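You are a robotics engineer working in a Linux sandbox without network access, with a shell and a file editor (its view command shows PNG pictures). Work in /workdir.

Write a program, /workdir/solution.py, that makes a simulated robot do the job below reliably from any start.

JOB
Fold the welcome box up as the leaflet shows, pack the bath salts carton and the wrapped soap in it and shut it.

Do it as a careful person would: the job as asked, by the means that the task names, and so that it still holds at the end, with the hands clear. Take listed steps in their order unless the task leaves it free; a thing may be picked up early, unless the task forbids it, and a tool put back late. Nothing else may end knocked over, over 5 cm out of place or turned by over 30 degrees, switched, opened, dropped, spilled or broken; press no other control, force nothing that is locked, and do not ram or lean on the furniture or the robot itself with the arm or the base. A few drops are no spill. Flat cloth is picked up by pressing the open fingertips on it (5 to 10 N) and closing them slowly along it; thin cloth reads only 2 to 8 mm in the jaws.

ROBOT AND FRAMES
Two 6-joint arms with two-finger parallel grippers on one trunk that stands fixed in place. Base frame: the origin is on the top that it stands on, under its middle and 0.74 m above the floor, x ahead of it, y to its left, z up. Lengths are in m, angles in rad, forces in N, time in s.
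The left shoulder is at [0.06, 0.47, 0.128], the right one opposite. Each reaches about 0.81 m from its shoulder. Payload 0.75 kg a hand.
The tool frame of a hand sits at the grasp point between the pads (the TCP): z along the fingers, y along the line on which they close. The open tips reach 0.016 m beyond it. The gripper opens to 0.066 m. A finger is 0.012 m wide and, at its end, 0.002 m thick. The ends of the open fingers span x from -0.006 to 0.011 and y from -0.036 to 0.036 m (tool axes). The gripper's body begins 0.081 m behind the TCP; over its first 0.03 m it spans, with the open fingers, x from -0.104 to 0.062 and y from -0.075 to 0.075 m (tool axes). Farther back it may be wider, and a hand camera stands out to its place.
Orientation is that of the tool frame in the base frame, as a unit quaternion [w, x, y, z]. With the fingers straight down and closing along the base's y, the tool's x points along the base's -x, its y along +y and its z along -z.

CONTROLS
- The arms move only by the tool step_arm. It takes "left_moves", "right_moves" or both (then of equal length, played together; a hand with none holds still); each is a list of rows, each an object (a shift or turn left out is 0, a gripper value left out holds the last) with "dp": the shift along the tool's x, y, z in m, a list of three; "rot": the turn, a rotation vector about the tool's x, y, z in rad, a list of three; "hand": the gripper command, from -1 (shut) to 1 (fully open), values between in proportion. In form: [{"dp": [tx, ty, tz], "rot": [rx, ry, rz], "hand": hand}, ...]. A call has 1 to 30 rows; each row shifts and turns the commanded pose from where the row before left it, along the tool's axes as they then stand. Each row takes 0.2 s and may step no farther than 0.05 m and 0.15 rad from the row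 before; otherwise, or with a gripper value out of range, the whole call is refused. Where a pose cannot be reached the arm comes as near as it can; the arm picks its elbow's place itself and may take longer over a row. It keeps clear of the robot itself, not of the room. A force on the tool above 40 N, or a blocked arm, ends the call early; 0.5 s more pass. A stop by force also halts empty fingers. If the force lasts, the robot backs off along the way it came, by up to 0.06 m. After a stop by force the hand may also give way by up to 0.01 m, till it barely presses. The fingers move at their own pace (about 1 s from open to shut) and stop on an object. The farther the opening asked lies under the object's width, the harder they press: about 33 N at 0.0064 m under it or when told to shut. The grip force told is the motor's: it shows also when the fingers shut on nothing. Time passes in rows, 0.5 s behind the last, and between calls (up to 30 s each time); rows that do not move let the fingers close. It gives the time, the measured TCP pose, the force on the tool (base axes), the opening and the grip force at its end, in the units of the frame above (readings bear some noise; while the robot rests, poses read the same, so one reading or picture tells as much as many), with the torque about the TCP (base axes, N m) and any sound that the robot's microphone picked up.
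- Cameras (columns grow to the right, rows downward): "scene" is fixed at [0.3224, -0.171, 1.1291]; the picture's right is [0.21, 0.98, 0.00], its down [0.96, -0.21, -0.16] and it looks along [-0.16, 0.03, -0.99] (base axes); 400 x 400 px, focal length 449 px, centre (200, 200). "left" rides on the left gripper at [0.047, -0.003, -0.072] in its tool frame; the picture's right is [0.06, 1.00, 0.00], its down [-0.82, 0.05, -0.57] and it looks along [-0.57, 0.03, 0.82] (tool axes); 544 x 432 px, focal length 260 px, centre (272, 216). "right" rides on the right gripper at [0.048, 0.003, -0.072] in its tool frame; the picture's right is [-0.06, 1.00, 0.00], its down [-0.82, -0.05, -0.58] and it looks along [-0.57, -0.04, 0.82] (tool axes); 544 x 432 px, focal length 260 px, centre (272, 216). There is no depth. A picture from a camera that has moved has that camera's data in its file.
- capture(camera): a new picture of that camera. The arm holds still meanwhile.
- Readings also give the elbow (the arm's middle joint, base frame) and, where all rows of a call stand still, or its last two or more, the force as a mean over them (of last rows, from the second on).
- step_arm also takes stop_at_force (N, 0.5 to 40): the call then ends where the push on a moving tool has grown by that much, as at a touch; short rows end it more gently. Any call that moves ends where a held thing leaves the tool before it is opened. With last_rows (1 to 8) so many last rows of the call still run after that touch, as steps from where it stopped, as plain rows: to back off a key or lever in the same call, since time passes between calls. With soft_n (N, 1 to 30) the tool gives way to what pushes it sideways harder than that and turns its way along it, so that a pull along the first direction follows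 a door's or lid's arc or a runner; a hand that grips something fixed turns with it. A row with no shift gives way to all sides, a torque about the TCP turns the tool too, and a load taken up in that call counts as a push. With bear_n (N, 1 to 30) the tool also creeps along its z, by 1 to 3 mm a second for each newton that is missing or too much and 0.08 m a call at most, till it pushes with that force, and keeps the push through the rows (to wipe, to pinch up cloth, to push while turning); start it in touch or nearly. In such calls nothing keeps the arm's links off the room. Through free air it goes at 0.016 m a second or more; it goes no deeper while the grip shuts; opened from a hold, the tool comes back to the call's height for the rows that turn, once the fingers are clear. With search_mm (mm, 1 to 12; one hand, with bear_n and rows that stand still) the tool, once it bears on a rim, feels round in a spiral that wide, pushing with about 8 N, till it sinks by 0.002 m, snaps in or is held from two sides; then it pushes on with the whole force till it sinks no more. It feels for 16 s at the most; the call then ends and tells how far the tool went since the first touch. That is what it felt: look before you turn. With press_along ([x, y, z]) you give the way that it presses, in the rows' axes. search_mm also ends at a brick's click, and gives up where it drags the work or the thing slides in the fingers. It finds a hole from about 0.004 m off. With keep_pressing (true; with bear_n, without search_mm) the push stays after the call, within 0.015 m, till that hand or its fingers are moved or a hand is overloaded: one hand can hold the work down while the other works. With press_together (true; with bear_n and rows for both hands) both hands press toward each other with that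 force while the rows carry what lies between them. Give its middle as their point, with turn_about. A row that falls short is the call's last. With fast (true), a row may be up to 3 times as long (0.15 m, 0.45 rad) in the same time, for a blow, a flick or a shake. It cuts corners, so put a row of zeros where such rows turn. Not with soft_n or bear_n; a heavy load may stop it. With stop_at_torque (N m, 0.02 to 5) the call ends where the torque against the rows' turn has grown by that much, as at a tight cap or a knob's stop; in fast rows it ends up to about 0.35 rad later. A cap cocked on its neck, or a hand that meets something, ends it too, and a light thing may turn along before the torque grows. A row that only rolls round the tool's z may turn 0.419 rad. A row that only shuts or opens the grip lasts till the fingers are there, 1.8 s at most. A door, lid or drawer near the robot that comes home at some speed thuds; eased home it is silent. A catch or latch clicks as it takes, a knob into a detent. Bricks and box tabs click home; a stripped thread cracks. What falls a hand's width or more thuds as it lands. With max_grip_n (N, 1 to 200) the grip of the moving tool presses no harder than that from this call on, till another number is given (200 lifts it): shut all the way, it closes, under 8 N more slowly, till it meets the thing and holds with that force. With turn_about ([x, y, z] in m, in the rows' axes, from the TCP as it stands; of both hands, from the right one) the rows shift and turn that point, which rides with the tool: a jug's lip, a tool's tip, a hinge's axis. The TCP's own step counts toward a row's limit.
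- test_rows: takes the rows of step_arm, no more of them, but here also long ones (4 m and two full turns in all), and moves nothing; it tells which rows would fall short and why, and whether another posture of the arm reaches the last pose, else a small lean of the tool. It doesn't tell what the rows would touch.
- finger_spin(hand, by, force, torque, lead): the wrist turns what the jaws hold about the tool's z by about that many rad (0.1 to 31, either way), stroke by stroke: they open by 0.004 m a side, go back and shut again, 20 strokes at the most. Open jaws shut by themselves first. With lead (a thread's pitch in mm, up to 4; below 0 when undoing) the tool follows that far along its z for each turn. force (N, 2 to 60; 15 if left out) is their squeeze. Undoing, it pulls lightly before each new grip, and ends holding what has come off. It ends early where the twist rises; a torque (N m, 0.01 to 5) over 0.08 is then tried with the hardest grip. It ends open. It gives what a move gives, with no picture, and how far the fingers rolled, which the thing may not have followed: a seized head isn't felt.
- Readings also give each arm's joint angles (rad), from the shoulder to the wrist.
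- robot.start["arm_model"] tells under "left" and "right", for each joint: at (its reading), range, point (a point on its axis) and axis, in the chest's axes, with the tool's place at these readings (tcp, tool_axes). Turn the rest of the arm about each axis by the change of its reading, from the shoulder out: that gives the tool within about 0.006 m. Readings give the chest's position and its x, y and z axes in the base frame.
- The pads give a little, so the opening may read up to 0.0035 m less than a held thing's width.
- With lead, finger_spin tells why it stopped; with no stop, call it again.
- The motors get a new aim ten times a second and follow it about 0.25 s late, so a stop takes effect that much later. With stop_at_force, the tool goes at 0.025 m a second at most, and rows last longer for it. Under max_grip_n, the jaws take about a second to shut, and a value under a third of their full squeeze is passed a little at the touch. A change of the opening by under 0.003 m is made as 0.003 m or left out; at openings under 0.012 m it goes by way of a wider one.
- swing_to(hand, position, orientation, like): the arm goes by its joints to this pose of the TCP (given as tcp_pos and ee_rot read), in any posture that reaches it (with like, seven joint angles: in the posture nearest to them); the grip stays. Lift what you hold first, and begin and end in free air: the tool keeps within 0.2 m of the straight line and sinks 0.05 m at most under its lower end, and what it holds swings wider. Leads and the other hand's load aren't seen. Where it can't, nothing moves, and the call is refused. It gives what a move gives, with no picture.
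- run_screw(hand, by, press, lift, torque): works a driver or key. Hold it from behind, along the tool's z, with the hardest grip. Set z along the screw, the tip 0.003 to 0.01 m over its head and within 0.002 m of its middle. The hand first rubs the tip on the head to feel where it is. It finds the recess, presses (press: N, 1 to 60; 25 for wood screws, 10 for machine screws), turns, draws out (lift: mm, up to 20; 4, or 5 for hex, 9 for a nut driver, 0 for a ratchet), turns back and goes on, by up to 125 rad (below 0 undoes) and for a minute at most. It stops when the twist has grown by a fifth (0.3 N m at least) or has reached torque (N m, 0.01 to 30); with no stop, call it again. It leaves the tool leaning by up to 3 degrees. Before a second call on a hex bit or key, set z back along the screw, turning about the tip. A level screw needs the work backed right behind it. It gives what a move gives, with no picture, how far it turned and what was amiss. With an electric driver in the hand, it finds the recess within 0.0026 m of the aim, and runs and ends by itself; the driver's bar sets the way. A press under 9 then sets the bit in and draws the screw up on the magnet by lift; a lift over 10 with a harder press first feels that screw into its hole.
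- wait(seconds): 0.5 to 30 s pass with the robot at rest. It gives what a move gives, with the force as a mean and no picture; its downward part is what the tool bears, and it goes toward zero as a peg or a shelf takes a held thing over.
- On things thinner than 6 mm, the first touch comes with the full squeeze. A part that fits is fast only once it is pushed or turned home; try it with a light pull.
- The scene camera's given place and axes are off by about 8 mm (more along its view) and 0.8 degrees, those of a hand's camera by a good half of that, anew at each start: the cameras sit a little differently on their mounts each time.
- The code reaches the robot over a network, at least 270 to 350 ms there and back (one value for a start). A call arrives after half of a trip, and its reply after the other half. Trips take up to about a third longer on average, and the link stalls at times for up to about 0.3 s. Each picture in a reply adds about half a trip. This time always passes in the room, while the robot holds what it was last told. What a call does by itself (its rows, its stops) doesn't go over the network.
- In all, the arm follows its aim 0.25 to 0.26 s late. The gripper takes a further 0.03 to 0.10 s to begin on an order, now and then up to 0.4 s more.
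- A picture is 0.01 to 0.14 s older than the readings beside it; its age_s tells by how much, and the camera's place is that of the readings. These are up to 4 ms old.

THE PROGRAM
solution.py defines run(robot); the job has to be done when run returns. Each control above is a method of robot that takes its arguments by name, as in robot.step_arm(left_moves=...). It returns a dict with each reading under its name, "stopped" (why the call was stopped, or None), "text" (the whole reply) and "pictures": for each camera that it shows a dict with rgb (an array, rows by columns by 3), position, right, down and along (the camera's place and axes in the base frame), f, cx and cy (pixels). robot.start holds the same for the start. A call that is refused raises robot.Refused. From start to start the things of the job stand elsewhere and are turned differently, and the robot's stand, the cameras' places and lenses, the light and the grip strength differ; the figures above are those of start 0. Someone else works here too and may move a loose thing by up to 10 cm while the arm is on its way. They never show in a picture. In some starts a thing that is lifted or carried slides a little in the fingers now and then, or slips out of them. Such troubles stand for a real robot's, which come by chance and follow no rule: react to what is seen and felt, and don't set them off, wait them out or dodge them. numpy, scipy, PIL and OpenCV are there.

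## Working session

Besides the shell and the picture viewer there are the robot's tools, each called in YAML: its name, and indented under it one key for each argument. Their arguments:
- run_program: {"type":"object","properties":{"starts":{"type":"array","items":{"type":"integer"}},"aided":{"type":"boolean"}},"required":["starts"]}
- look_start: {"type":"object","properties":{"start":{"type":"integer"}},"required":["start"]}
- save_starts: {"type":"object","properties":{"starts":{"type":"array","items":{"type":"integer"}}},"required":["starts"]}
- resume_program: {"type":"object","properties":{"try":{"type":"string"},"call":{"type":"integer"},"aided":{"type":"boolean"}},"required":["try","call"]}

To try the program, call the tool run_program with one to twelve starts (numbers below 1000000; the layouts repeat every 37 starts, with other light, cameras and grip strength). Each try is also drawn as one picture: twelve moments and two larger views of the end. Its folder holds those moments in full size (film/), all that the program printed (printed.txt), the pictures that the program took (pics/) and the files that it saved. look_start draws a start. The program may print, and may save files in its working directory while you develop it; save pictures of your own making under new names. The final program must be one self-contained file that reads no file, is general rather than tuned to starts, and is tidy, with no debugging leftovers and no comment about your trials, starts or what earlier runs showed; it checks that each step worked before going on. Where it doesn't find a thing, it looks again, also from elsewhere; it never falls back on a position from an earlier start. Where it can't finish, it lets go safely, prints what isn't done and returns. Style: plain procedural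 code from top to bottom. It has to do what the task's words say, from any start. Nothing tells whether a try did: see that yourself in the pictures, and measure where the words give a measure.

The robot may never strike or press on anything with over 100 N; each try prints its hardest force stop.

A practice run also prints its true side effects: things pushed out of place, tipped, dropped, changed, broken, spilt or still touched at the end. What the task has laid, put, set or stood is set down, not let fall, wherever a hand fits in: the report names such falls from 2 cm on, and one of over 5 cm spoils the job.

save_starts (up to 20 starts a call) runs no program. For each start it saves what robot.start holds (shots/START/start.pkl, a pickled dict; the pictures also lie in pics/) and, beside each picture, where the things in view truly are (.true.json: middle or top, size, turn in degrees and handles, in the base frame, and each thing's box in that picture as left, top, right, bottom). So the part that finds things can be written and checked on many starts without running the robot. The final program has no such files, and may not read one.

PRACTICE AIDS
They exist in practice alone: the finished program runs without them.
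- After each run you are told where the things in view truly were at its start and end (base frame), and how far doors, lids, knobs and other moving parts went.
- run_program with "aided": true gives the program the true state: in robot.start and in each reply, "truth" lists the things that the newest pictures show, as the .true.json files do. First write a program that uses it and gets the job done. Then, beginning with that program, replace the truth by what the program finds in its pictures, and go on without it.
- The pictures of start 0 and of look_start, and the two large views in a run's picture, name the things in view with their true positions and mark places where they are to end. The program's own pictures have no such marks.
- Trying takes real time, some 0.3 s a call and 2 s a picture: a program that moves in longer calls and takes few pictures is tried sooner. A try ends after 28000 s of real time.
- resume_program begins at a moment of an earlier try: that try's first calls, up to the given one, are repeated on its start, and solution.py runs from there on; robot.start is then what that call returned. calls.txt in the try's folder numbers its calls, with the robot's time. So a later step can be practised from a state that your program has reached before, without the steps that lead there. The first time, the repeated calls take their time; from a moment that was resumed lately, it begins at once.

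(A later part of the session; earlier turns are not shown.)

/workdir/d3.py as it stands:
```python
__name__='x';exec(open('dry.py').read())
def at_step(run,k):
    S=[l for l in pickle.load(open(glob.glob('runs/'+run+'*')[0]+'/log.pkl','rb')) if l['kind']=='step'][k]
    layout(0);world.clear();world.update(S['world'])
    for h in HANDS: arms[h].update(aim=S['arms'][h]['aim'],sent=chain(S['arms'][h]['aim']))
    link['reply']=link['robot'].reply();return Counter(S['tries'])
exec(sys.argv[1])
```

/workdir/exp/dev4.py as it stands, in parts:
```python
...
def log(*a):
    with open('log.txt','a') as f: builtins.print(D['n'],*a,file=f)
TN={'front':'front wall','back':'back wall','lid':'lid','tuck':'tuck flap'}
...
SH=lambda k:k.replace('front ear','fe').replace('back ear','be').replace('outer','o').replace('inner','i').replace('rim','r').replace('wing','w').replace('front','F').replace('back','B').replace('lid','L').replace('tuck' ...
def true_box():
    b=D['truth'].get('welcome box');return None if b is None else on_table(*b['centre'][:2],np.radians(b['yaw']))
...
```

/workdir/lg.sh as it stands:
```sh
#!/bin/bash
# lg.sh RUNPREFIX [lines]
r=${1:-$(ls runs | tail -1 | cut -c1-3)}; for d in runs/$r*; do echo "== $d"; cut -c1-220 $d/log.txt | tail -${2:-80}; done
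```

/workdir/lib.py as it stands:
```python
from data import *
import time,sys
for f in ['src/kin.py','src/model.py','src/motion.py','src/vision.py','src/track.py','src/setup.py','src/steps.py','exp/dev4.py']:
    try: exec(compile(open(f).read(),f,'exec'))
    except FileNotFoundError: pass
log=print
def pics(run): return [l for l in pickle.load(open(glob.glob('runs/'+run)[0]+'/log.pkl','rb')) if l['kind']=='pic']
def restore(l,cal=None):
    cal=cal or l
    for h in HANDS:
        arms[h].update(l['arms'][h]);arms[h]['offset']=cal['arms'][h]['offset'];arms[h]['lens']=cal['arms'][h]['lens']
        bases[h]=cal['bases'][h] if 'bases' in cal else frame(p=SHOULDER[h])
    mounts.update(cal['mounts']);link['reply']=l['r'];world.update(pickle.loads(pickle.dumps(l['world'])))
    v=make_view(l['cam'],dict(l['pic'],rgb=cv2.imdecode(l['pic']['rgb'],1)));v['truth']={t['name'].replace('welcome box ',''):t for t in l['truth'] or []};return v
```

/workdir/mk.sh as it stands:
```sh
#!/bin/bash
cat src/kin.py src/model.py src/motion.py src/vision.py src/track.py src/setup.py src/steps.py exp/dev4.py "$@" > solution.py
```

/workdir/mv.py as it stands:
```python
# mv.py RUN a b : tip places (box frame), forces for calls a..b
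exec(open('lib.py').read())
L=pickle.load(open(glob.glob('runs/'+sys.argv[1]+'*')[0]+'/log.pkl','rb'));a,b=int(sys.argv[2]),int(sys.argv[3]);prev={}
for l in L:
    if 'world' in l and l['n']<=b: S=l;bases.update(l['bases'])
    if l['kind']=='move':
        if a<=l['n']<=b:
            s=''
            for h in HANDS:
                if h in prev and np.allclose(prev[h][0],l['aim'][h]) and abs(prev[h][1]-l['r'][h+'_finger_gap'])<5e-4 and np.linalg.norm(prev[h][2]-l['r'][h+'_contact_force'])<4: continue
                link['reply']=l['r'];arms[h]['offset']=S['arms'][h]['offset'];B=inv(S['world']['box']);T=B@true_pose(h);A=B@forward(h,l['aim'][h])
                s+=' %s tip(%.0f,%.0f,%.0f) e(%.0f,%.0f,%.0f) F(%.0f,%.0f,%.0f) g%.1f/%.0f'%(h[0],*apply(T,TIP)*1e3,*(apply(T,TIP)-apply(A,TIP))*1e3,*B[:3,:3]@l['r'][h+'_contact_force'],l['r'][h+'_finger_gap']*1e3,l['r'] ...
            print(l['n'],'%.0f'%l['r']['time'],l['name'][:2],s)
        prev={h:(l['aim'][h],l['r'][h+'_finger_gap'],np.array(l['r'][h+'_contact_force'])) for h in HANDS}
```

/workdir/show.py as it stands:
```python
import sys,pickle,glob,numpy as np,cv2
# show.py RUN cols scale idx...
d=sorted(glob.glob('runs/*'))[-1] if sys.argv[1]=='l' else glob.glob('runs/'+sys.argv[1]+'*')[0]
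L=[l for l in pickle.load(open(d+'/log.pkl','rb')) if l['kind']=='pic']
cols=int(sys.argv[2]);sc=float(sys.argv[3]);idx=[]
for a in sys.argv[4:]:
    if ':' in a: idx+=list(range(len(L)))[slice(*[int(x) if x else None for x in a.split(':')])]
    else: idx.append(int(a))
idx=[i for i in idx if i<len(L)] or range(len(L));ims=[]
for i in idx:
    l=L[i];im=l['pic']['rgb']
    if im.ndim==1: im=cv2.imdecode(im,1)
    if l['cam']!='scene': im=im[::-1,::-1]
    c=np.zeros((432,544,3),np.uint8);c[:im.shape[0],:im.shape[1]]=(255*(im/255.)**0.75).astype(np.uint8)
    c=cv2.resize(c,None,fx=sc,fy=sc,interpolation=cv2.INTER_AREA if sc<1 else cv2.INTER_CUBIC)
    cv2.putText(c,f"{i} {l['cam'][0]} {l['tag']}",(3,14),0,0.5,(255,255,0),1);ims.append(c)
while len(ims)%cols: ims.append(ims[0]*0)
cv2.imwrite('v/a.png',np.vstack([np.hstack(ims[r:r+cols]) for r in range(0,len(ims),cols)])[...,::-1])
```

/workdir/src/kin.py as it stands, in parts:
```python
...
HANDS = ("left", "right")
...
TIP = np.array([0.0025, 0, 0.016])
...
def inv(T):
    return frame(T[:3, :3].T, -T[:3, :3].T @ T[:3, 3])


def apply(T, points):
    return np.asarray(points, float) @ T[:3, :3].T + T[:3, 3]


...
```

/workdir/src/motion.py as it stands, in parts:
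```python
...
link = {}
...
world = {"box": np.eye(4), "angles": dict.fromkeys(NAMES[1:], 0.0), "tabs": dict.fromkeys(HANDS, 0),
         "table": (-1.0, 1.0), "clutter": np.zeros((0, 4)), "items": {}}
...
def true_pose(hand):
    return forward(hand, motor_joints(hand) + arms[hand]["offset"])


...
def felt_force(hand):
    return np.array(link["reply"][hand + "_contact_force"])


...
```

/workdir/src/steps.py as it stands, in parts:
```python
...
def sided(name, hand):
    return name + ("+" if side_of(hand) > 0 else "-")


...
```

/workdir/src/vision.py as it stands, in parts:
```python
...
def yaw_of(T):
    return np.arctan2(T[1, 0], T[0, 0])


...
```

```bash
cd /workdir && echo 126 be+; python3 mv.py 069_start126 249 276; echo 126 be-; python3 mv.py 069_start126 309 330; echo 128 be+;  python3 mv.py 069_start128 298 323; echo 128 be-; python3 mv.py 069_start128 355 375; grep -H FORCE runs/06[789]*/log.txt | cut -c1-120 | head -60
```

```text
126 be+
249 436 st  r tip(-145,-87,215) e(0,-1,0) F(-1,2,-2) g3.0/0
250 438 sw  r tip(-120,1,54) e(-0,-2,1) F(3,-2,-1) g3.0/0
253 441 st  r tip(-121,2,12) e(-1,-1,-1) F(1,-1,1) g3.0/0
254 442 st  r tip(-119,3,7) e(1,0,-0) F(1,-0,2) g3.0/0
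255 444 st  r tip(-120,4,6) e(0,1,-1) F(1,-1,1) g3.0/0
256 445 st  r tip(-120,4,5) e(-0,1,-0) F(-0,1,2) g3.0/0
257 446 st  r tip(-120,4,4) e(-0,2,-0) F(-1,0,3) g3.0/0
258 447 st  r tip(-120,4,4) e(-0,1,1) F(-1,-0,5) g3.0/0
259 448 st  r tip(-120,4,4) e(0,1,1) F(-2,0,13) g3.0/0
260 450 st  l tip(149,-84,221) e(-0,0,6) F(-0,0,-2) g1.9/0
261 451 sw  l tip(171,-52,267) e(0,1,-0) F(-2,-3,2) g1.9/0
262 454 sw  l tip(169,93,141) e(-0,0,-1) F(-1,-2,1) g1.9/0
263 455 sw  l tip(155,80,47) e(1,-0,-0) F(2,1,1) g1.9/0
264 461 st  l tip(53,43,28) e(2,1,-1) F(2,2,1) g1.9/0
265 465 wa 
266 468 st  l tip(103,30,33) e(0,-2,-1) F(-3,-2,-1) g1.9/0
267 470 st  l tip(141,17,69) e(3,2,-3) F(1,0,-3) g1.9/0
268 471 st  r tip(-121,3,9) e(-1,1,1) F(1,0,-2) g3.0/0
269 473 st  r tip(-139,-6,59) e(-2,-0,-1) F(1,0,-2) g3.0/0
270 475 st  l tip(141,16,71) e(2,0,-1) F(-2,-1,-2) g65.5/0
271 477 sw  l tip(147,-85,214) e(0,-0,-1) F(2,3,-2) g65.5/0
272 478 st  r tip(-140,-7,60) e(-3,-1,1) F(-0,-0,-2) g65.9/0
273 480 sw  r tip(-147,-85,214) e(-0,-0,-1) F(-2,3,-2) g65.9/0
126 be-
309 541 st  l tip(146,-88,216) e(-0,-1,1) F(2,1,-1) g2.6/0
310 543 sw  l tip(120,2,54) e(-0,-0,0) F(-3,-2,-0) g2.6/0
313 546 st  l tip(119,3,12) e(-0,0,-1) F(-0,-0,1) g2.6/0
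314 547 st  l tip(119,3,7) e(-1,1,-0) F(-0,-1,1) g2.6/0
315 548 st  l tip(119,3,7) e(-1,0,0) F(0,-1,2) g2.6/0
316 549 st  l tip(119,3,6) e(-1,0,0) F(-1,-1,1) g2.6/0
317 550 st  l tip(119,3,4) e(-0,1,-1) F(1,0,1) g2.6/0
318 551 st  l tip(119,3,4) e(-1,1,-0) F(-1,-1,1) g2.6/0
319 552 st  l tip(119,3,4) e(-1,0,1) F(1,-1,4) g2.6/0
320 554 st  l tip(119,3,3) e(-1,0,1) F(-0,-1,10) g2.6/0
321 556 st  r tip(-149,-87,220) e(-0,-0,5) F(0,-0,-1) g2.6/0
322 558 sw  r tip(-152,71,48) e(0,-1,0) F(2,-3,-1) g2.6/0
323 564 st  l tip(125,-4,3) e(5,-7,1) F(7,-1,14) g2.6/0 r tip(-71,11,28) e(-20,-30,-1) F(-23,0,10) g0.7/0
324 568 wa 
325 571 st  r tip(-103,31,32) e(0,1,-0) F(3,-3,-1) g2.6/0
326 572 st  r tip(-138,10,70) e(-1,-1,-1) F(-0,0,-3) g2.6/0
327 574 st  l tip(122,4,6) e(2,1,-1) F(1,0,-3) g2.6/0
328 575 st  l tip(138,-5,57) e(1,0,-1) F(0,-0,-2) g2.6/0
329 577 st  l tip(137,-6,60) e(0,-1,1) F(-1,-1,-1) g65.9/0
330 579 sw  l tip(147,-85,214) e(0,-0,-1) F(2,4,-1) g65.9/0
128 be+
298 520 st  r tip(-146,-86,215) e(-1,-0,0) F(-2,2,-1) g3.2/0
299 522 sw  r tip(-120,2,54) e(-1,-0,0) F(3,-2,-0) g3.2/0
302 524 st  r tip(-118,3,13) e(1,0,0) F(0,-0,1) g3.2/0
303 526 st  r tip(-120,4,8) e(0,1,0) F(1,-1,2) g3.2/0
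304 527 st  r tip(-120,4,6) e(0,1,-1) F(1,-1,2) g3.2/0
305 528 st  r tip(-120,4,5) e(0,1,-0) F(0,-1,2) g3.2/0
306 529 st  r tip(-120,4,5) e(0,1,0) F(0,-1,1) g3.2/0
307 530 st  r tip(-120,4,5) e(0,1,1) F(-2,1,7) g3.2/0
308 531 st  r tip(-120,4,4) e(0,1,1) F(-4,1,12) g3.2/0
309 533 st  l tip(149,-84,221) e(0,-0,6) F(-1,-3,-0) g1.1/0
310 535 sw  l tip(153,72,45) e(1,-0,-1) F(-1,-2,-1) g1.1/0
311 541 st  l tip(53,41,30) e(2,-3,0) F(2,1,0) g1.1/0
312 545 wa 
313 548 st  l tip(104,33,34) e(1,-1,-0) F(-3,-1,-2) g1.1/0
314 549 st  l tip(137,13,73) e(1,-0,-0) F(-1,-0,-2) g1.1/0
315 551 st  r tip(-121,4,5) e(-2,1,-2) F(0,-0,-2) g3.2/0
316 552 st  r tip(-137,-5,58) e(0,0,-1) F(0,0,-1) g3.2/0
317 554 st  l tip(137,13,76) e(1,-1,2) F(1,-0,-1) g65.9/0
318 556 sw  l tip(147,-86,215) e(0,-1,0) F(2,4,-1) g65.9/0
319 558 st  r tip(-136,-6,61) e(1,-0,1) F(2,-1,-1) g65.5/0
320 560 sw  r tip(-148,-85,215) e(-0,0,-0) F(-2,3,-1) g65.5/0
128 be-
355 621 st  l tip(145,-87,216) e(-1,-1,1) F(1,2,-1) g2.5/0
356 623 sw  l tip(121,2,52) e(1,0,-1) F(-0,0,1) g2.5/0
359 625 st  l tip(119,3,13) e(-0,1,0) F(-0,-1,0) g2.5/0
360 627 st  l tip(120,3,7) e(0,1,-0) F(-0,-0,2) g2.5/0
361 628 st  l tip(120,3,7) e(0,1,0) F(-1,-0,2) g2.5/0
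362 629 st  l tip(120,3,6) e(0,1,0) F(-0,1,1) g2.5/0
363 630 st  l tip(120,3,5) e(0,1,-0) F(1,-0,2) g2.5/0
364 631 st  l tip(120,3,4) e(0,1,0) F(-0,-0,4) g2.5/0
365 632 st  l tip(120,3,4) e(0,1,1) F(1,1,5) g2.5/0
366 633 st  l tip(120,3,3) e(0,1,1) F(4,0,16) g2.5/0
367 635 st  r tip(-148,-84,221) e(-0,0,6) F(0,0,-2) g2.5/0
368 638 sw  r tip(-154,82,41) e(0,-1,-0) F(2,-1,-1) g2.5/0
369 639 st  l tip(123,-2,3) e(3,-5,1) F(1,1,4) g2.5/0 r tip(-129,87,5) e(-79,37,-26) F(0,-0,3) g2.2/0
370 641 st  r tip(-163,86,49) e(4,-1,4) F(2,-2,-1) g2.5/0
371 642 st  l tip(119,-6,17) e(-0,-8,10) F(-1,-1,-2) g2.5/0
372 644 st  l tip(136,-14,67) e(-1,-8,8) F(0,-1,-2) g2.5/0
373 646 st  l tip(136,-14,68) e(-1,-9,10) F(-1,-1,-2) g65.9/0
374 647 sw  l tip(147,-85,216) e(-0,-0,1) F(1,3,-1) g65.9/0
375 649 st  r tip(-166,87,48) e(1,0,3) F(1,-2,-1) g65.9/0
runs/067_start42/log.txt:116   FORCE right [-2.4, -5.3, 20.6]
runs/067_start42/log.txt:283   FORCE left [-1.3, 13.8, 4.1]
runs/067_start42/log.txt:506   FORCE right [-2.3, -8.3, 18.1]
runs/067_start46/log.txt:434   FORCE left [-1.1, 4.4, 13.5]
runs/067_start50/log.txt:309   FORCE left [-2.6, 18.0, 10.0]
runs/067_start70/log.txt:249   FORCE right [-28.7, -3.2, -7.2]
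runs/068_start103/log.txt:559   FORCE right [-2.2, -7.7, 15.6]
runs/068_start107/log.txt:410   FORCE right [-3.5, -15.0, 8.3]
runs/068_start107/log.txt:641   FORCE left [-4.1, 5.1, 33.7]
runs/068_start107/log.txt:642   FORCE left [-6.0, 4.1, 36.2]
runs/068_start80/log.txt:310   FORCE left [-2.2, 17.5, 10.2]
runs/068_start87/log.txt:461   FORCE left [-1.0, 3.5, 13.8]
runs/068_start87/log.txt:536   FORCE right [-0.8, -4.1, 14.4]
runs/068_start88/log.txt:480   FORCE left [-2.3, 4.7, 15.9]
runs/068_start88/log.txt:529   FORCE right [-3.4, -9.7, 18.6]
runs/068_start93/log.txt:459   FORCE left [-1.7, 4.1, 14.8]
runs/068_start93/log.txt:504   FORCE right [-0.7, -4.8, 14.8]
runs/069_start119/log.txt:117   FORCE right [-0.3, -2.7, 18.9]
runs/069_start119/log.txt:135   FORCE right [4.2, -1.4, 16.0]
runs/069_start119/log.txt:435   FORCE left [-2.6, 2.7, 13.7]
runs/069_start119/log.txt:513   FORCE right [-2.4, -7.0, 13.4]
runs/069_start121/log.txt:135   FORCE right [-1.9, -5.7, 21.2]
runs/069_start126/log.txt:323   FORCE right [-0.7, -22.8, 9.9]
runs/069_start127/log.txt:123   FORCE left [-8.0, 9.9, 25.3]
runs/069_start128/log.txt:401   FORCE right [-3.4, -5.8, 14.8]
runs/069_start128/log.txt:402   FORCE right [-3.4, -8.0, 18.0]
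runs/069_start128/log.txt:403   FORCE right [-2.5, -5.4, 20.4]
runs/069_start128/log.txt:404   FORCE right [-4.1, -6.3, 21.0]
runs/069_start128/log.txt:405   FORCE right [-2.2, -6.1, 22.1]
runs/069_start131/log.txt:269   FORCE left [-2.6, 14.5, 6.7]
runs/069_start134/log.txt:391   FORCE right [-6.6, -6.1, 18.4]
runs/069_start138/log.txt:133   FORCE right [6.2, -4.3, 17.3]
runs/069_start139/log.txt:448   FORCE left [-2.5, 5.7, 13.7]
runs/069_start139/log.txt:497   FORCE right [-2.0, -8.2, 13.9]
runs/069_start144/log.txt:582   FORCE right [-0.9, -8.5, 11.9]
runs/069_start145/log.txt:489   FORCE right [-4.9, -6.5, 18.4]
```

```bash
cd /workdir && python3 show.py 069_start126 3 1.0 67 68 69 72 73 74
```

```text
(no output)
```

View /workdir/v/a.png

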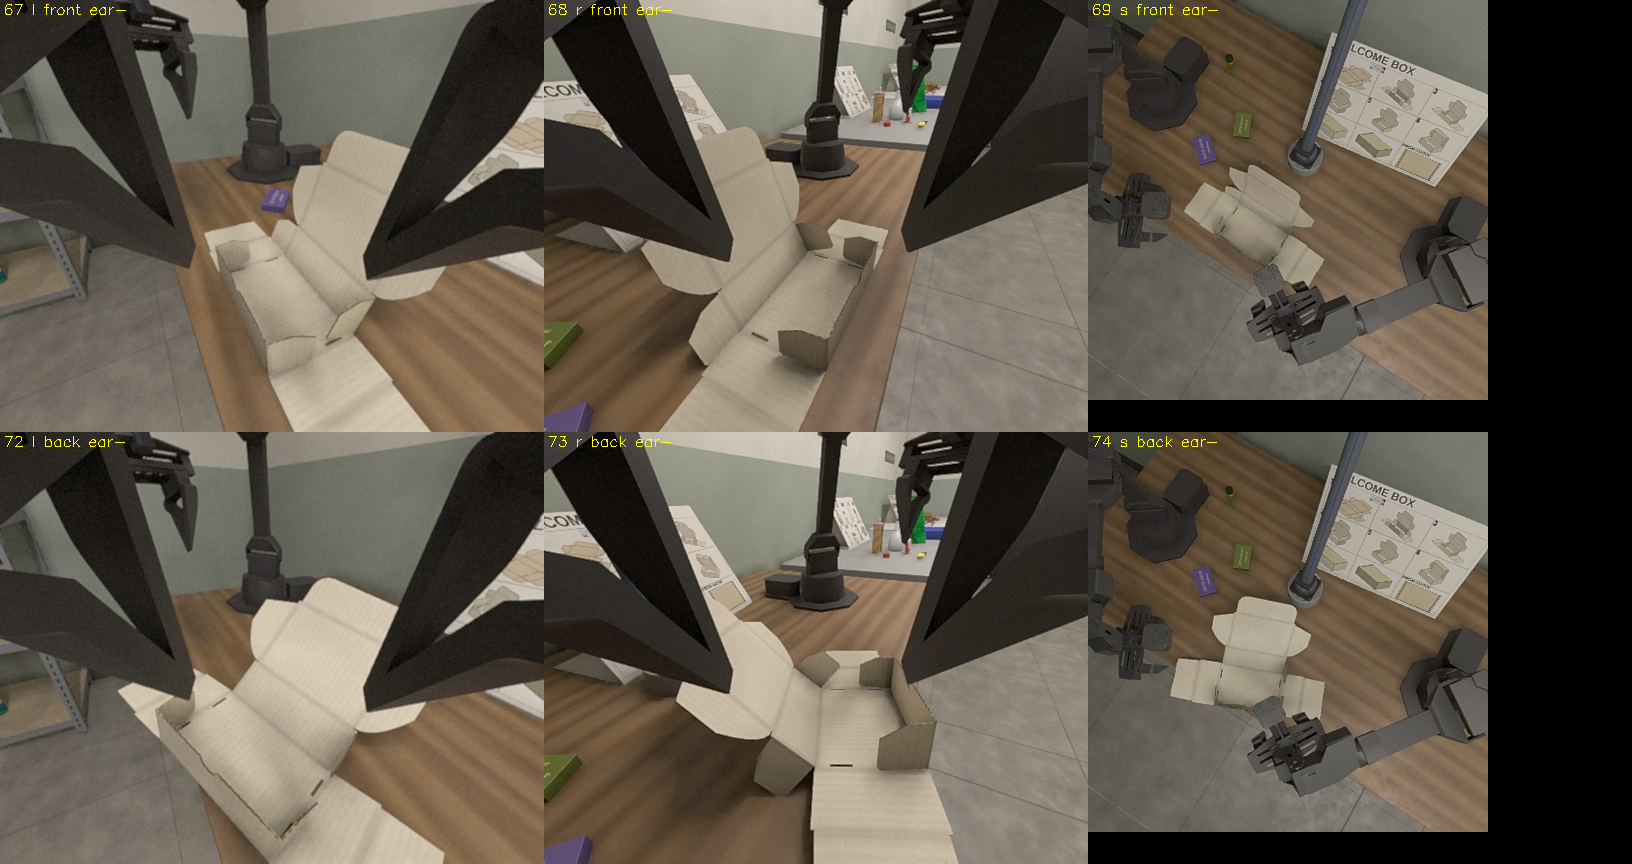

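```bash
cd /workdir && cat exp/h2.py; echo ----; cat exp/h3.py; echo ----; cat rs.py; python3 d3.py "
for run,k,hand in (('069_start126',9,'right'),('069_start128',11,'right'),('069_start126',7,'left')):
    t=at_step(run,k);print({k:round(v) for k,v in world['angles'].items()})
    side=side_of(hand);panel=sided('back ear',hand);now=world['angles'][panel]
    angles=sweep(now-22,150,8)
    for first in ((45, 0), (45, -15), (36, 30), (32, 12)):
        w=pushing(panel,(0.123,0.076),side,angles,first,(45,-20))
        print(first,(apply(drawn_back(w[0],0.05),TIP)*1e3).round(),(apply(w[0],TIP)*1e3).round(),(apply(w[0],block_corners(hand_blocks(0.002)))[:,2].min()*1e3).round(1))
"
```

```text
def peek(tag,keys,cams=('left','right','scene')):
    D['tag']=tag;n=D['n']
    for c in cams: link['robot'].capture(camera=c)
    B=true_box();E=inv(world['box'])@D['OFF']@B
    log('   ',tag,*['%s=%.0f'%(SH(k),D['truth'][TN[k]]['now']) for k in keys if TN[k] in D['truth'] and D['truth'][TN[k]]['n']>n],'gap',*['%.1f/%.0f'%(felt_gap(h)*1000,link['reply'][h+'_grasp_force']) for h in HANDS],'box(%.0f,%.0f,%.0f)'%(*E[:2,3]*1000,np.degrees(yaw_of(E))),'p%d'%D['pics'])
_wc=work_card
def work_card(hand,way):
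    for k,w in enumerate(way):
        _wc(hand,[w])
        if not all(map(latched,HANDS)) and len(way)==8: peek('row%d'%k,[sided(n,hand) for n in SIDE_WALL+EARS]+['front','back'],HANDS)
STOP=lambda s,tries:tries[s[0]]>=1
----

def peek(tag,keys,cams=('left','right','scene')):
    D['tag']=tag;n=D['n']
    for c in cams: link['robot'].capture(camera=c)
    T=D['truth'];loc=lambda k:(apply(inv(world['box'])@D['OFF'],T[k]['centre'])*1000).round()
    log('   ',tag,*['%s=%.0f@%s'%(SH(k),T[TN[k]]['now'],loc(TN[k])) for k in keys if TN[k] in T and T[TN[k]]['n']>n],'box',loc('welcome box'),'p%d'%D['pics'])
_lead=lead
def lead(hand,states):
    if len(states)<8 or 'back' not in D['tag']: return _lead(hand,states)
    for k in range(0,len(states),5):
        _lead(hand,states[k:k+5]);a=world['angles'];peek('back %.0f front %.0f'%(a['back'],a['front']),['front','back','lid'],('scene',other(hand)))
STOP=lambda s,tries:D['n']>180
----
# rs.py RUNGLOB step -> exp/state.py ; prints the call to resume at
import sys,pickle,glob,zlib,base64
d=glob.glob('runs/'+sys.argv[1]+'*')[0];L=[l for l in pickle.load(open(d+'/log.pkl','rb')) if l['kind']=='step'];S=L[int(sys.argv[2])]
open('exp/state.py','w').write('\nSTATE=%r\n'%base64.b64encode(zlib.compress(pickle.dumps(S))));print(d,S['tag'],'call',S['n'])
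{'front': 87, 'back': 68, 'lid': 4, 'tuck': 0, 'front ear+': 82, 'back ear+': 86, 'wing+': 0, 'outer+': 0, 'rim+': 0, 'inner+': 0, 'front ear-': 83, 'back ear-': 0, 'wing-': 0, 'outer-': 0, 'rim-': 0, 'inner-': 0}
(45, 0) [-154.   80.   48.] [-119.   80.   13.] 6.7
(45, -15) [-153.   72.   48.] [-118.   81.   12.] 6.4
(36, 30) [-143.   97.   52.] [-118.   82.   12.] 6.9
(32, 12) [-145.   86.   55.] [-119.   80.   13.] 8.2
{'front': 88, 'back': 53, 'lid': 2, 'tuck': 0, 'front ear+': 81, 'back ear+': 83, 'wing+': 0, 'outer+': 0, 'rim+': 0, 'inner+': 0, 'front ear-': 84, 'back ear-': 0, 'wing-': 0, 'outer-': 0, 'rim-': 0, 'inner-': 0}
(45, 0) [-154.   83.   41.] [-119.   83.    5.] -0.7
(45, -15) [-153.   73.   41.] [-119.   82.    6.] 0.1
(36, 30) [-143.   99.   44.] [-118.   85.    4.] -1.0
(32, 12) [-144.   89.   48.] [-119.   83.    5.] 0.8
{'front': 89, 'back': 66, 'lid': 4, 'tuck': 0, 'front ear+': 82, 'back ear+': 0, 'wing+': 0, 'outer+': 0, 'rim+': 0, 'inner+': 0, 'front ear-': -9, 'back ear-': 0, 'wing-': 0, 'outer-': 0, 'rim-': 0, 'inner-': 0}
(45, 0) [154.  80.  47.] [119.  80.  12.] 5.9
(45, -15) [153.  72.  47.] [119.  81.  12.] 5.6
(36, 30) [143.  98.  51.] [118.  83.  11.] 5.9
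(32, 12) [145.  86.  54.] [119.  81.  12.] 7.2
```

```bash
cd /workdir && for r in 067_start42:283 067_start50:309 068_start80:310 069_start131:269; do echo $r; grep -B2 -A3 "^${r#*:} .*FORCE" runs/${r%:*}*/log.txt | cut -c1-160; done
cat > exp/h4.py <<'E'

def peek(tag,keys,cams=('left','right','scene')):
    D['tag']=tag;n=D['n']
    for c in cams: link['robot'].capture(camera=c)
    B=true_box();E=inv(world['box'])@D['OFF']@B
    log('   ',tag,*['%s=%.0f'%(SH(k),D['truth'][TN[k]]['now']) for k in keys if TN[k] in D['truth'] and D['truth'][TN[k]]['n']>n],'box(%.0f,%.0f,%.0f)'%(*E[:2,3]*1000,np.degrees(yaw_of(E))),'p%d'%D['pics'])
_follow=follow
def follow(hand,poses,step=0.015):
    if len(poses)<15: return _follow(hand,poses,step)
    cuts=[0,1,3,5,7,9,12,15,19,len(poses)]
    for a,b in zip(cuts,cuts[1:]):
        _follow(hand,poses[a:b],step);B=inv(world['box'])
        peek('row%d tip%s F%s'%(b,(apply(B@true_pose(hand),TIP)*1e3).round(),(B[:3,:3]@felt_force(hand)).round()),[sided('back ear',hand),'back'],HANDS)
STOP=lambda s,tries:tries[s[0]]>=1 or 'back ear' not in s[0]
E
python3 rs.py 069_start126 9; ./mk.sh exp/state.py exp/h4.py
```

```text
067_start42:283
265   look 0.50 (191,-0,-91) err(-1,-1,-0) F=91/92 fe+=-15/-15 fe-=-15/-15 w-=5/1 r-=4/-0
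265 #8 front ear- left t=442 cpu=37 p62
283   FORCE left [-1.3, 13.8, 4.1]
297   look 0.49 (194,-1,-92) err(0,-1,-0) F=85/86 fe-=80/81
297 #9 back ear- left t=496 cpu=41 p67
326   look 0.51 (193,-2,-92) err(-1,-0,-0) be-=87/86
067_start50:309
295   look 0.56 (259,0,91) err(1,-0,0) fe+=82/83 r-=-3/1
295 #10 back ear+ left t=466 cpu=32 p72
309   FORCE left [-2.6, 18.0, 10.0]
321   look 0.60 (272,-24,86) err(2,-0,0) B=73 be+=51/50
321 #11 box between the arms t=510 cpu=34 p77
337   look 0.58 (261,-0,90) err(1,-0,-0)
068_start80:310
293   look 0.50 (190,3,-90) err(0,-2,1) F=91/91 fe+=-12/-12 fe-=-12/-12
293 #8 front ear- left t=532 cpu=68 p65
310   FORCE left [-2.2, 17.5, 10.2]
324   look 0.49 (191,3,-91) err(-0,-2,0) F=86/86 fe-=82/82
324 #9 back ear- left t=588 cpu=71 p70
353   look 0.50 (190,0,-91) err(0,-1,1) be-=86/85
069_start131:269
252   look 0.48 (190,-2,-91) err(1,1,-0) F=91/92 fe+=-16/-15 fe-=-15/-15
252 #8 front ear- left t=437 cpu=55 p62
269   FORCE left [-2.6, 14.5, 6.7]
282   look 0.47 (190,-1,-91) err(1,1,-0) F=86/87 fe-=82/82
282 #9 back ear- left t=492 cpu=59 p67
312   look 0.49 (191,-2,-92) err(1,2,0) be-=86/85
runs/069_start126 back ear- call 308
```

resume_program:
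  try: "069_start126"
  call: 308
  aided: true

```text
start 126: the program ran to its end; ended at 610 s after 59 calls; force stops 0; side effects: none; picture: runs/070_start126/film.png
truly, at the start (base frame, m): welcome box middle [0.226, 0.029, 0.001], turned 79.0 degrees; bath salts carton middle [0.13, -0.264, 0.009], turned 49.0 degrees; welcome box inside top [0.222, 0.03, 0.002], turned 79.0 degrees; wrapped soap middle [0.008, -0.21, 0.009], turned 26.0 degrees; welcome box front wall middle [0.309, 0.014, 0.001], turned to 0.0 degrees (shut 90.0, open 0.0); welcome box right front ear middle [0.327, 0.12, 0.001], turned to -0.0 degrees (shut 90.0, open 0.0); welcome box left front ear middle [0.287, -0.092, 0.001], turned to -0.0 degrees (shut 90.0, open 0.0); welcome box right outer wall middle [0.247, 0.142, 0.001], turned to -0.0 degrees (shut 90.0, open 0.0); welcome box right wall top middle [0.253, 0.172, 0.001], turned to 0.0 degrees (shut 90.0, open 0.0); welcome box left outer wall middle [0.205, -0.083, 0.001], turned to -0.0 degrees (shut 90.0, open 0.0); welcome box right inner wall middle [0.259, 0.202, 0.001], turned to 0.0 degrees (shut 90.0, open 0.0); welcome box back wall middle [0.143, 0.045, 0.001], turned to -0.0 degrees (shut 90.0, open 0.0); welcome box left wall top middle [0.199, -0.114, 0.001], turned to 0.0 degrees (shut 90.0, open 0.0); welcome box right back ear middle [0.165, 0.151, 0.001], turned to 0.0 degrees (shut 90.0, open 0.0); welcome box left inner wall middle [0.193, -0.143, 0.001], turned to 0.0 degrees (shut 90.0, open 0.0); welcome box left back ear middle [0.125, -0.062, 0.001], turned to 0.0 degrees (shut 90.0, open 0.0)
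truly, at the end (base frame, m): welcome box middle [0.322, 0.012, 0.017], turned 112.0 degrees; bath salts carton middle [0.13, -0.264, 0.009], turned 49.0 degrees; welcome box inside top [0.318, 0.01, 0.018], turned 112.0 degrees; wrapped soap middle [0.008, -0.21, 0.009], turned 26.0 degrees; welcome box left lid wing middle [0.224, -0.116, 0.113], turned to -0.7 degrees (shut 90.0, open 0.0); welcome box tuck flap middle [0.133, -0.035, 0.15], turned to 0.0 degrees (shut 90.0, open 0.0); welcome box right lid wing middle [0.153, 0.065, 0.076], turned to 1.0 degrees (shut 90.0, open 0.0); welcome box right inner wall middle [0.258, 0.173, 0.001], turned to -0.0 degrees (shut 90.0, open 0.0); welcome box lid middle [0.189, -0.025, 0.093], turned to 4.0 degrees (shut 90.0, open 0.0); welcome box right back ear middle [0.233, 0.074, 0.037], turned to 85.4 degrees (shut 90.0, open 0.0); welcome box left back ear middle [0.267, -0.1, 0.033], turned to -86.7 degrees (shut 90.0, open 0.0); welcome box right front ear middle [0.319, 0.108, 0.029], turned to 82.8 degrees (shut 90.0, open 0.0); welcome box right wall top middle [0.269, 0.145, 0.001], turned to 0.6 degrees (shut 90.0, open 0.0); welcome box left inner wall middle [0.386, -0.15, 0.036], turned to -0.4 degrees (shut 90.0, open 0.0); welcome box right outer wall middle [0.28, 0.117, 0.001], turned to 11.0 degrees (shut 90.0, open 0.0); welcome box left wall top middle [0.375, -0.122, 0.035], turned to -0.3 degrees (shut 90.0, open 0.0)
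truly, parts that move: welcome box front wall turns from 90 (shut) to 0 (open) degrees: 0 at the start, -27.7 to 150.9 on the way, 86.5 at the end; welcome box right front ear turns from 90 (shut) to 0 (open) degrees: -0 at the start, -23.2 to 146 on the way, 82.8 at the end; welcome box left front ear turns from 90 (shut) to 0 (open) degrees: -0 at the start, -23.2 to 146.2 on the way, 83.2 at the end; welcome box right outer wall turns from 90 (shut) to 0 (open) degrees: -0 at the start, -1.7 to 27.2 on the way, 11 at the end; welcome box right wall top turns from 90 (shut) to 0 (open) degrees: 0 at the start, 0 to 0.6 on the way, 0.6 at the end; welcome box left outer wall turns from 90 (shut) to 0 (open) degrees: -0 at the start, -23 to 0.8 on the way, -9.4 at the end; welcome box right inner wall turns from 90 (shut) to 0 (open) degrees: 0 at the start, 0 to 0 on the way, -0 at the end; welcome box back wall turns from 90 (shut) to 0 (open) degrees: -0 at the start, -0 to 141.4 on the way, 41.8 at the end
```

```bash
cd /workdir && ./lg.sh 070 30; python3 show.py 070_start126 3 1.0 3 5 7 9 11 13
```

```text
== runs/070_start126
309 #0 back ear- right t=539 cpu=1 p0
326     row1 tip[-123.   86.    9.] F[-5.  4.  0.] be-=-46 B=28 box(9,-17,4) p4
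329     row3 tip[-123.   76.   14.] F[-5.  5.  1.] be-=-50 B=27 box(9,-22,7) p6
332     row5 tip[-125.   66.   18.] F[-5.  4.  0.] be-=-51 B=27 box(10,-27,9) p8
335     row7 tip[-123.   57.   21.] F[-4.  4.  0.] be-=-59 B=20 box(12,-31,11) p10
338     row9 tip[-119.   48.   25.] F[-4.  4.  1.] be-=-67 B=15 box(15,-35,13) p12
341     row12 tip[-110.   36.   30.] F[-5.  4.  0.] be-=-82 B=9 box(19,-39,16) p14
344     row15 tip[-93.  30.  31.] F[-5.  3.  0.] be-=-106 B=8 box(22,-44,18) p16
345   FORCE right [-4.3, -13.3, 4.0]
347     row19 tip[-77.  22.  32.] F[-13.   4.   4.] be-=-125 B=29 box(21,-50,21) p18
348   FORCE right [-1.4, -13.7, 5.9]
350     row23 tip[-60.  29.  29.] F[-14.   1.   6.] be-=-140 B=56 box(28,-52,23) p20
367 Traceback (most recent call last):
  File "solution.py", line 1994, in run
    main(Counter(S['tries']))
    ~~~~^^^^^^^^^^^^^^^^^^^^^
  File "solution.py", line 2000, in main
    def main(tries): do_job(tries)
                     ~~~~~~^^^^^^^
  File "solution.py", line 1916, in do_job
    views = look(changed)
  File "solution.py", line 1972, in look
    v=_look(worked,*a,**k);report(v,worked);return v
  File "solution.py", line 1177, in look
    raise Trouble("the box is not in sight")
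<run_path>.Trouble: the box is not in sight
```

View /workdir/v/a.png

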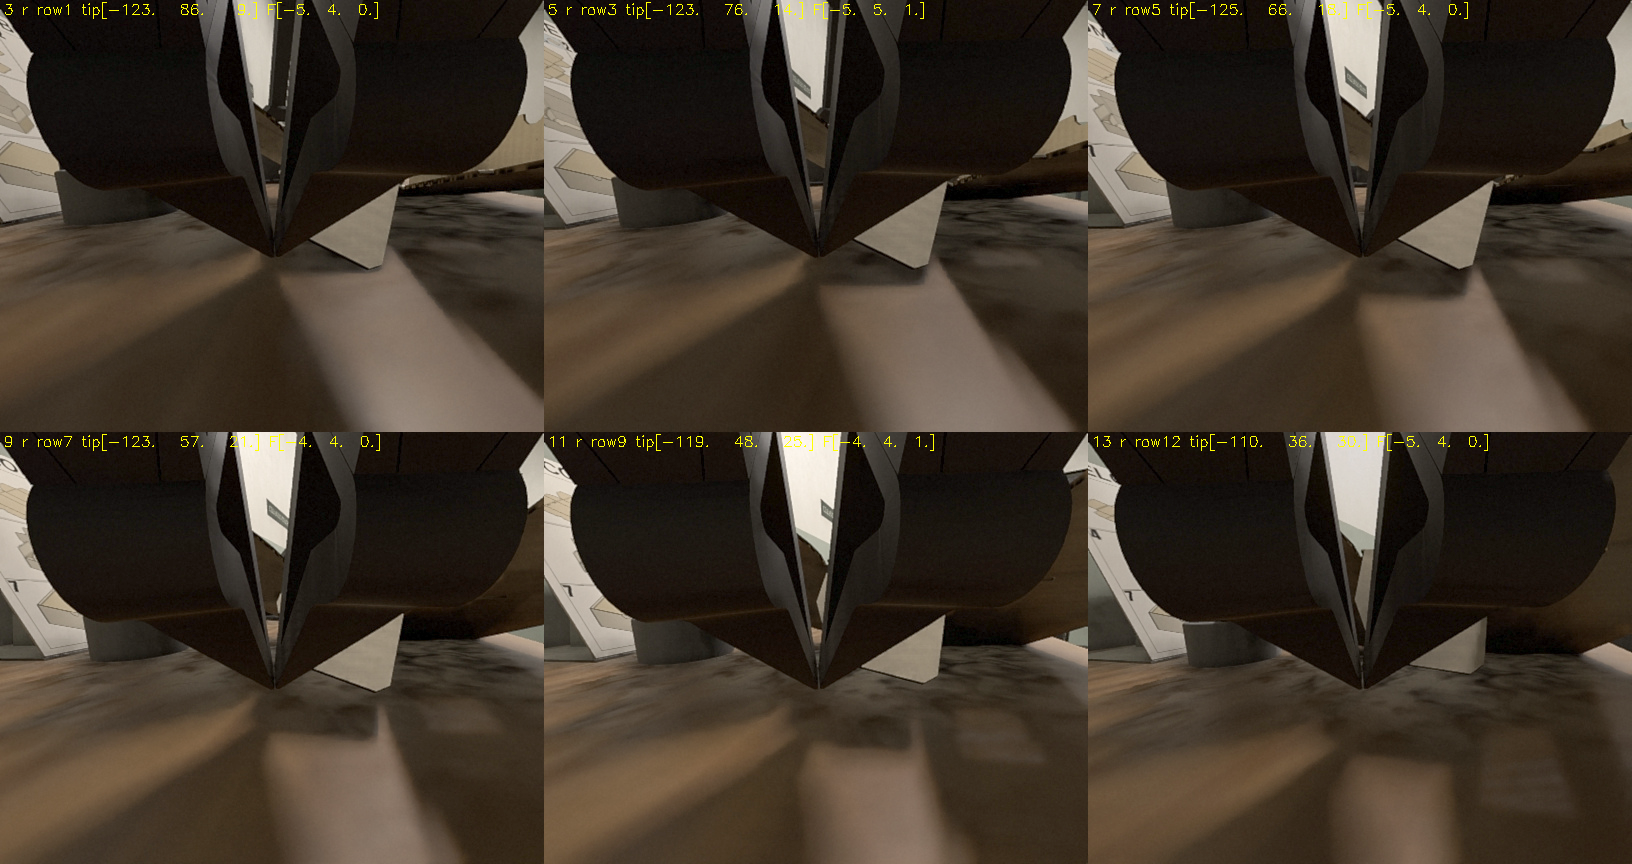

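```bash
cd /workdir; python3 d3.py "
def dense():
    F=panel_frames(world['angles']);return balls(np.r_[np.concatenate([apply(F[n],EDGES['place'][EDGES['panel']==k]) for k,n in enumerate(NAMES)]),box_points(HERE,world['angles'])])
for run,k,hand in (('069_start126',9,'right'),('069_start131',9,'left')):
  t=at_step(run,k);side=side_of(hand);panel=sided('back ear',hand);print(run)
  for B in (52,62,72):
    world['angles']['back']=B;card=dense()
    for first in ((45, 0), (45, -15), (36, 30), (32, 12),(45,15),(45,30),(52,25)):
        s='B%d %s '%(B,first)
        for a0,y in ((-22,0.076),(-35,0.076),(-35,0.09),(-45,0.095)):
            T=pushing(panel,(0.123,y),side,[a0],first,first)[0]
            way=[shifted(T,x=side*0.035,z=0.01),T]
            c=min(block_distance(P,hand_blocks(NARROW),card) for P in lines(way,0.004))
            e=plan(hand,[(0,way,None)],[state()],NARROW)[0]
            s+='| c%3.0f z%3.0f e%5.2f '%(c*1e3,apply(T,block_corners(hand_blocks(0.002)))[:,2].min()*1e3,e)
        print(s)
"
```

```text
069_start126
B52 (45, 0) | c -5 z -1 e 0.97 | c -8 z -5 e 0.67 | c -3 z  6 e 0.78 | c -1 z  6 e 0.69 
B52 (45, -15) | c -6 z -0 e 0.98 | c -7 z -5 e 0.93 | c -5 z  6 e 0.98 | c -5 z  6 e 0.98 
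B52 (36, 30) | c -5 z -1 e -inf | c -6 z -5 e -inf | c -1 z  6 e 0.10 | c -2 z  8 e 0.21 
B52 (32, 12) | c -5 z  1 e -inf | c -8 z -4 e -inf | c -2 z  7 e -inf | c -6 z  8 e -inf 
B52 (45, 15) | c -4 z -2 e 0.16 | c -7 z -5 e 0.04 | c  0 z  6 e 0.17 | c  3 z  7 e 0.13 
B52 (45, 30) | c -3 z -3 e 0.06 | c -3 z -6 e 0.44 | c  5 z  5 e 0.71 | c  7 z  7 e 0.76 
B52 (52, 25) | c -2 z -3 e -inf | c -2 z -7 e -inf | c  5 z  4 e 0.37 | c  7 z  6 e 0.54 
B62 (45, 0) | c -4 z  4 e 0.95 | c -8 z  0 e 0.91 | c -1 z 13 e 0.72 | c  3 z 14 e 0.60 
B62 (45, -15) | c -5 z  4 e 0.98 | c -9 z -0 e 0.98 | c -5 z 12 e 0.98 | c -1 z 14 e 0.98 
B62 (36, 30) | c -2 z  4 e -inf | c -3 z  1 e -inf | c  6 z 13 e 0.13 | c  4 z 16 e 0.25 
B62 (32, 12) | c -4 z  5 e -inf | c -7 z  2 e -inf | c  1 z 14 e -inf | c -3 z 16 e -inf 
B62 (45, 15) | c -3 z  3 e 0.29 | c -4 z  0 e 0.31 | c  4 z 13 e-0.02 | c  7 z 15 e -inf 
B62 (45, 30) | c -1 z  3 e 0.38 | c -0 z -0 e 0.21 | c  8 z 12 e 0.58 | c 12 z 15 e 0.63 
B62 (52, 25) | c  0 z  2 e -inf | c  0 z -1 e -inf | c  8 z 12 e 0.30 | c 12 z 14 e 0.68 
B72 (45, 0) | c -3 z  8 e 0.93 | c -3 z  5 e 0.69 | c  3 z 19 e 0.69 | c  8 z 22 e 0.56 
B72 (45, -15) | c -5 z  8 e 0.98 | c -7 z  5 e 0.77 | c -3 z 19 e 0.98 | c  2 z 22 e 0.98 
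B72 (36, 30) | c  0 z  9 e -inf | c -2 z  7 e -inf | c  8 z 20 e 0.16 | c  2 z 23 e 0.07 
B72 (32, 12) | c -2 z 10 e -inf | c -4 z  7 e -inf | c -2 z 20 e -inf | c -5 z 23 e -inf 
B72 (45, 15) | c -0 z  8 e 0.18 | c -1 z  6 e 0.19 | c  8 z 19 e -inf | c 12 z 22 e -inf 
B72 (45, 30) | c  3 z  7 e 0.49 | c  3 z  6 e 0.58 | c 10 z 19 e 0.45 | c 15 z 22 e 0.50 
B72 (52, 25) | c  3 z  7 e-0.03 | c  3 z  5 e -inf | c 10 z 18 e 0.62 | c 15 z 22 e 0.69 
069_start131
B52 (45, 0) | c -5 z -1 e 0.93 | c -8 z -5 e 0.53 | c -3 z  6 e 0.96 | c -1 z  6 e 0.96 
B52 (45, -15) | c -6 z -0 e 0.78 | c -7 z -5 e 0.80 | c -5 z  6 e 0.77 | c -5 z  6 e 0.77 
B52 (36, 30) | c -5 z -1 e 0.57 | c -6 z -5 e 0.23 | c -0 z  6 e -inf | c -2 z  8 e -inf 
B52 (32, 12) | c -5 z  1 e 0.87 | c -8 z -4 e 0.68 | c -2 z  7 e 0.68 | c -5 z  8 e 0.38 
B52 (45, 15) | c -4 z -2 e 0.61 | c -7 z -5 e 0.28 | c  0 z  6 e 0.07 | c  3 z  7 e -inf 
B52 (45, 30) | c -3 z -3 e -inf | c -3 z -6 e -inf | c  5 z  5 e -inf | c  7 z  7 e -inf 
B52 (52, 25) | c -2 z -3 e -inf | c -2 z -7 e -inf | c  5 z  4 e -inf | c  7 z  6 e -inf 
B62 (45, 0) | c -4 z  4 e 0.97 | c -8 z  0 e 0.84 | c -1 z 13 e 0.96 | c  3 z 14 e 0.96 
B62 (45, -15) | c -5 z  4 e 0.74 | c -9 z -0 e 0.76 | c -5 z 12 e 0.73 | c -1 z 14 e 0.72 
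B62 (36, 30) | c -2 z  4 e 0.50 | c -3 z  1 e 0.07 | c  6 z 13 e 0.22 | c  4 z 16 e 0.01 
B62 (32, 12) | c -4 z  5 e 0.88 | c -7 z  2 e 0.37 | c  2 z 14 e 0.56 | c -3 z 16 e 0.58 
B62 (45, 15) | c -3 z  3 e 0.86 | c -4 z  0 e 0.52 | c  4 z 13 e 0.31 | c  7 z 15 e 0.04 
B62 (45, 30) | c -1 z  3 e 0.02 | c -0 z -0 e -inf | c  8 z 12 e -inf | c 12 z 15 e -inf 
B62 (52, 25) | c  0 z  2 e -inf | c  0 z -1 e -inf | c  8 z 12 e -inf | c 12 z 14 e -inf 
B72 (45, 0) | c -3 z  8 e 0.97 | c -3 z  5 e 0.66 | c  3 z 19 e 0.96 | c  8 z 22 e 0.96 
B72 (45, -15) | c -5 z  8 e 0.71 | c -7 z  5 e 0.72 | c -3 z 19 e 0.68 | c  2 z 22 e 0.67 
B72 (36, 30) | c  0 z  9 e-0.02 | c -2 z  7 e -inf | c  7 z 20 e 0.47 | c  1 z 23 e-0.00 
B72 (32, 12) | c -2 z 10 e -inf | c -4 z  7 e -inf | c -1 z 20 e-0.01 | c -5 z 23 e -inf 
B72 (45, 15) | c -0 z  8 e 0.89 | c -1 z  6 e 0.64 | c  8 z 19 e 0.64 | c 12 z 22 e 0.49 
B72 (45, 30) | c  3 z  7 e 0.22 | c  3 z  6 e -inf | c 10 z 19 e -inf | c 15 z 22 e -inf 
B72 (52, 25) | c  3 z  7 e 0.01 | c  3 z  5 e -inf | c 10 z 18 e -inf | c 15 z 22 e -inf 
```

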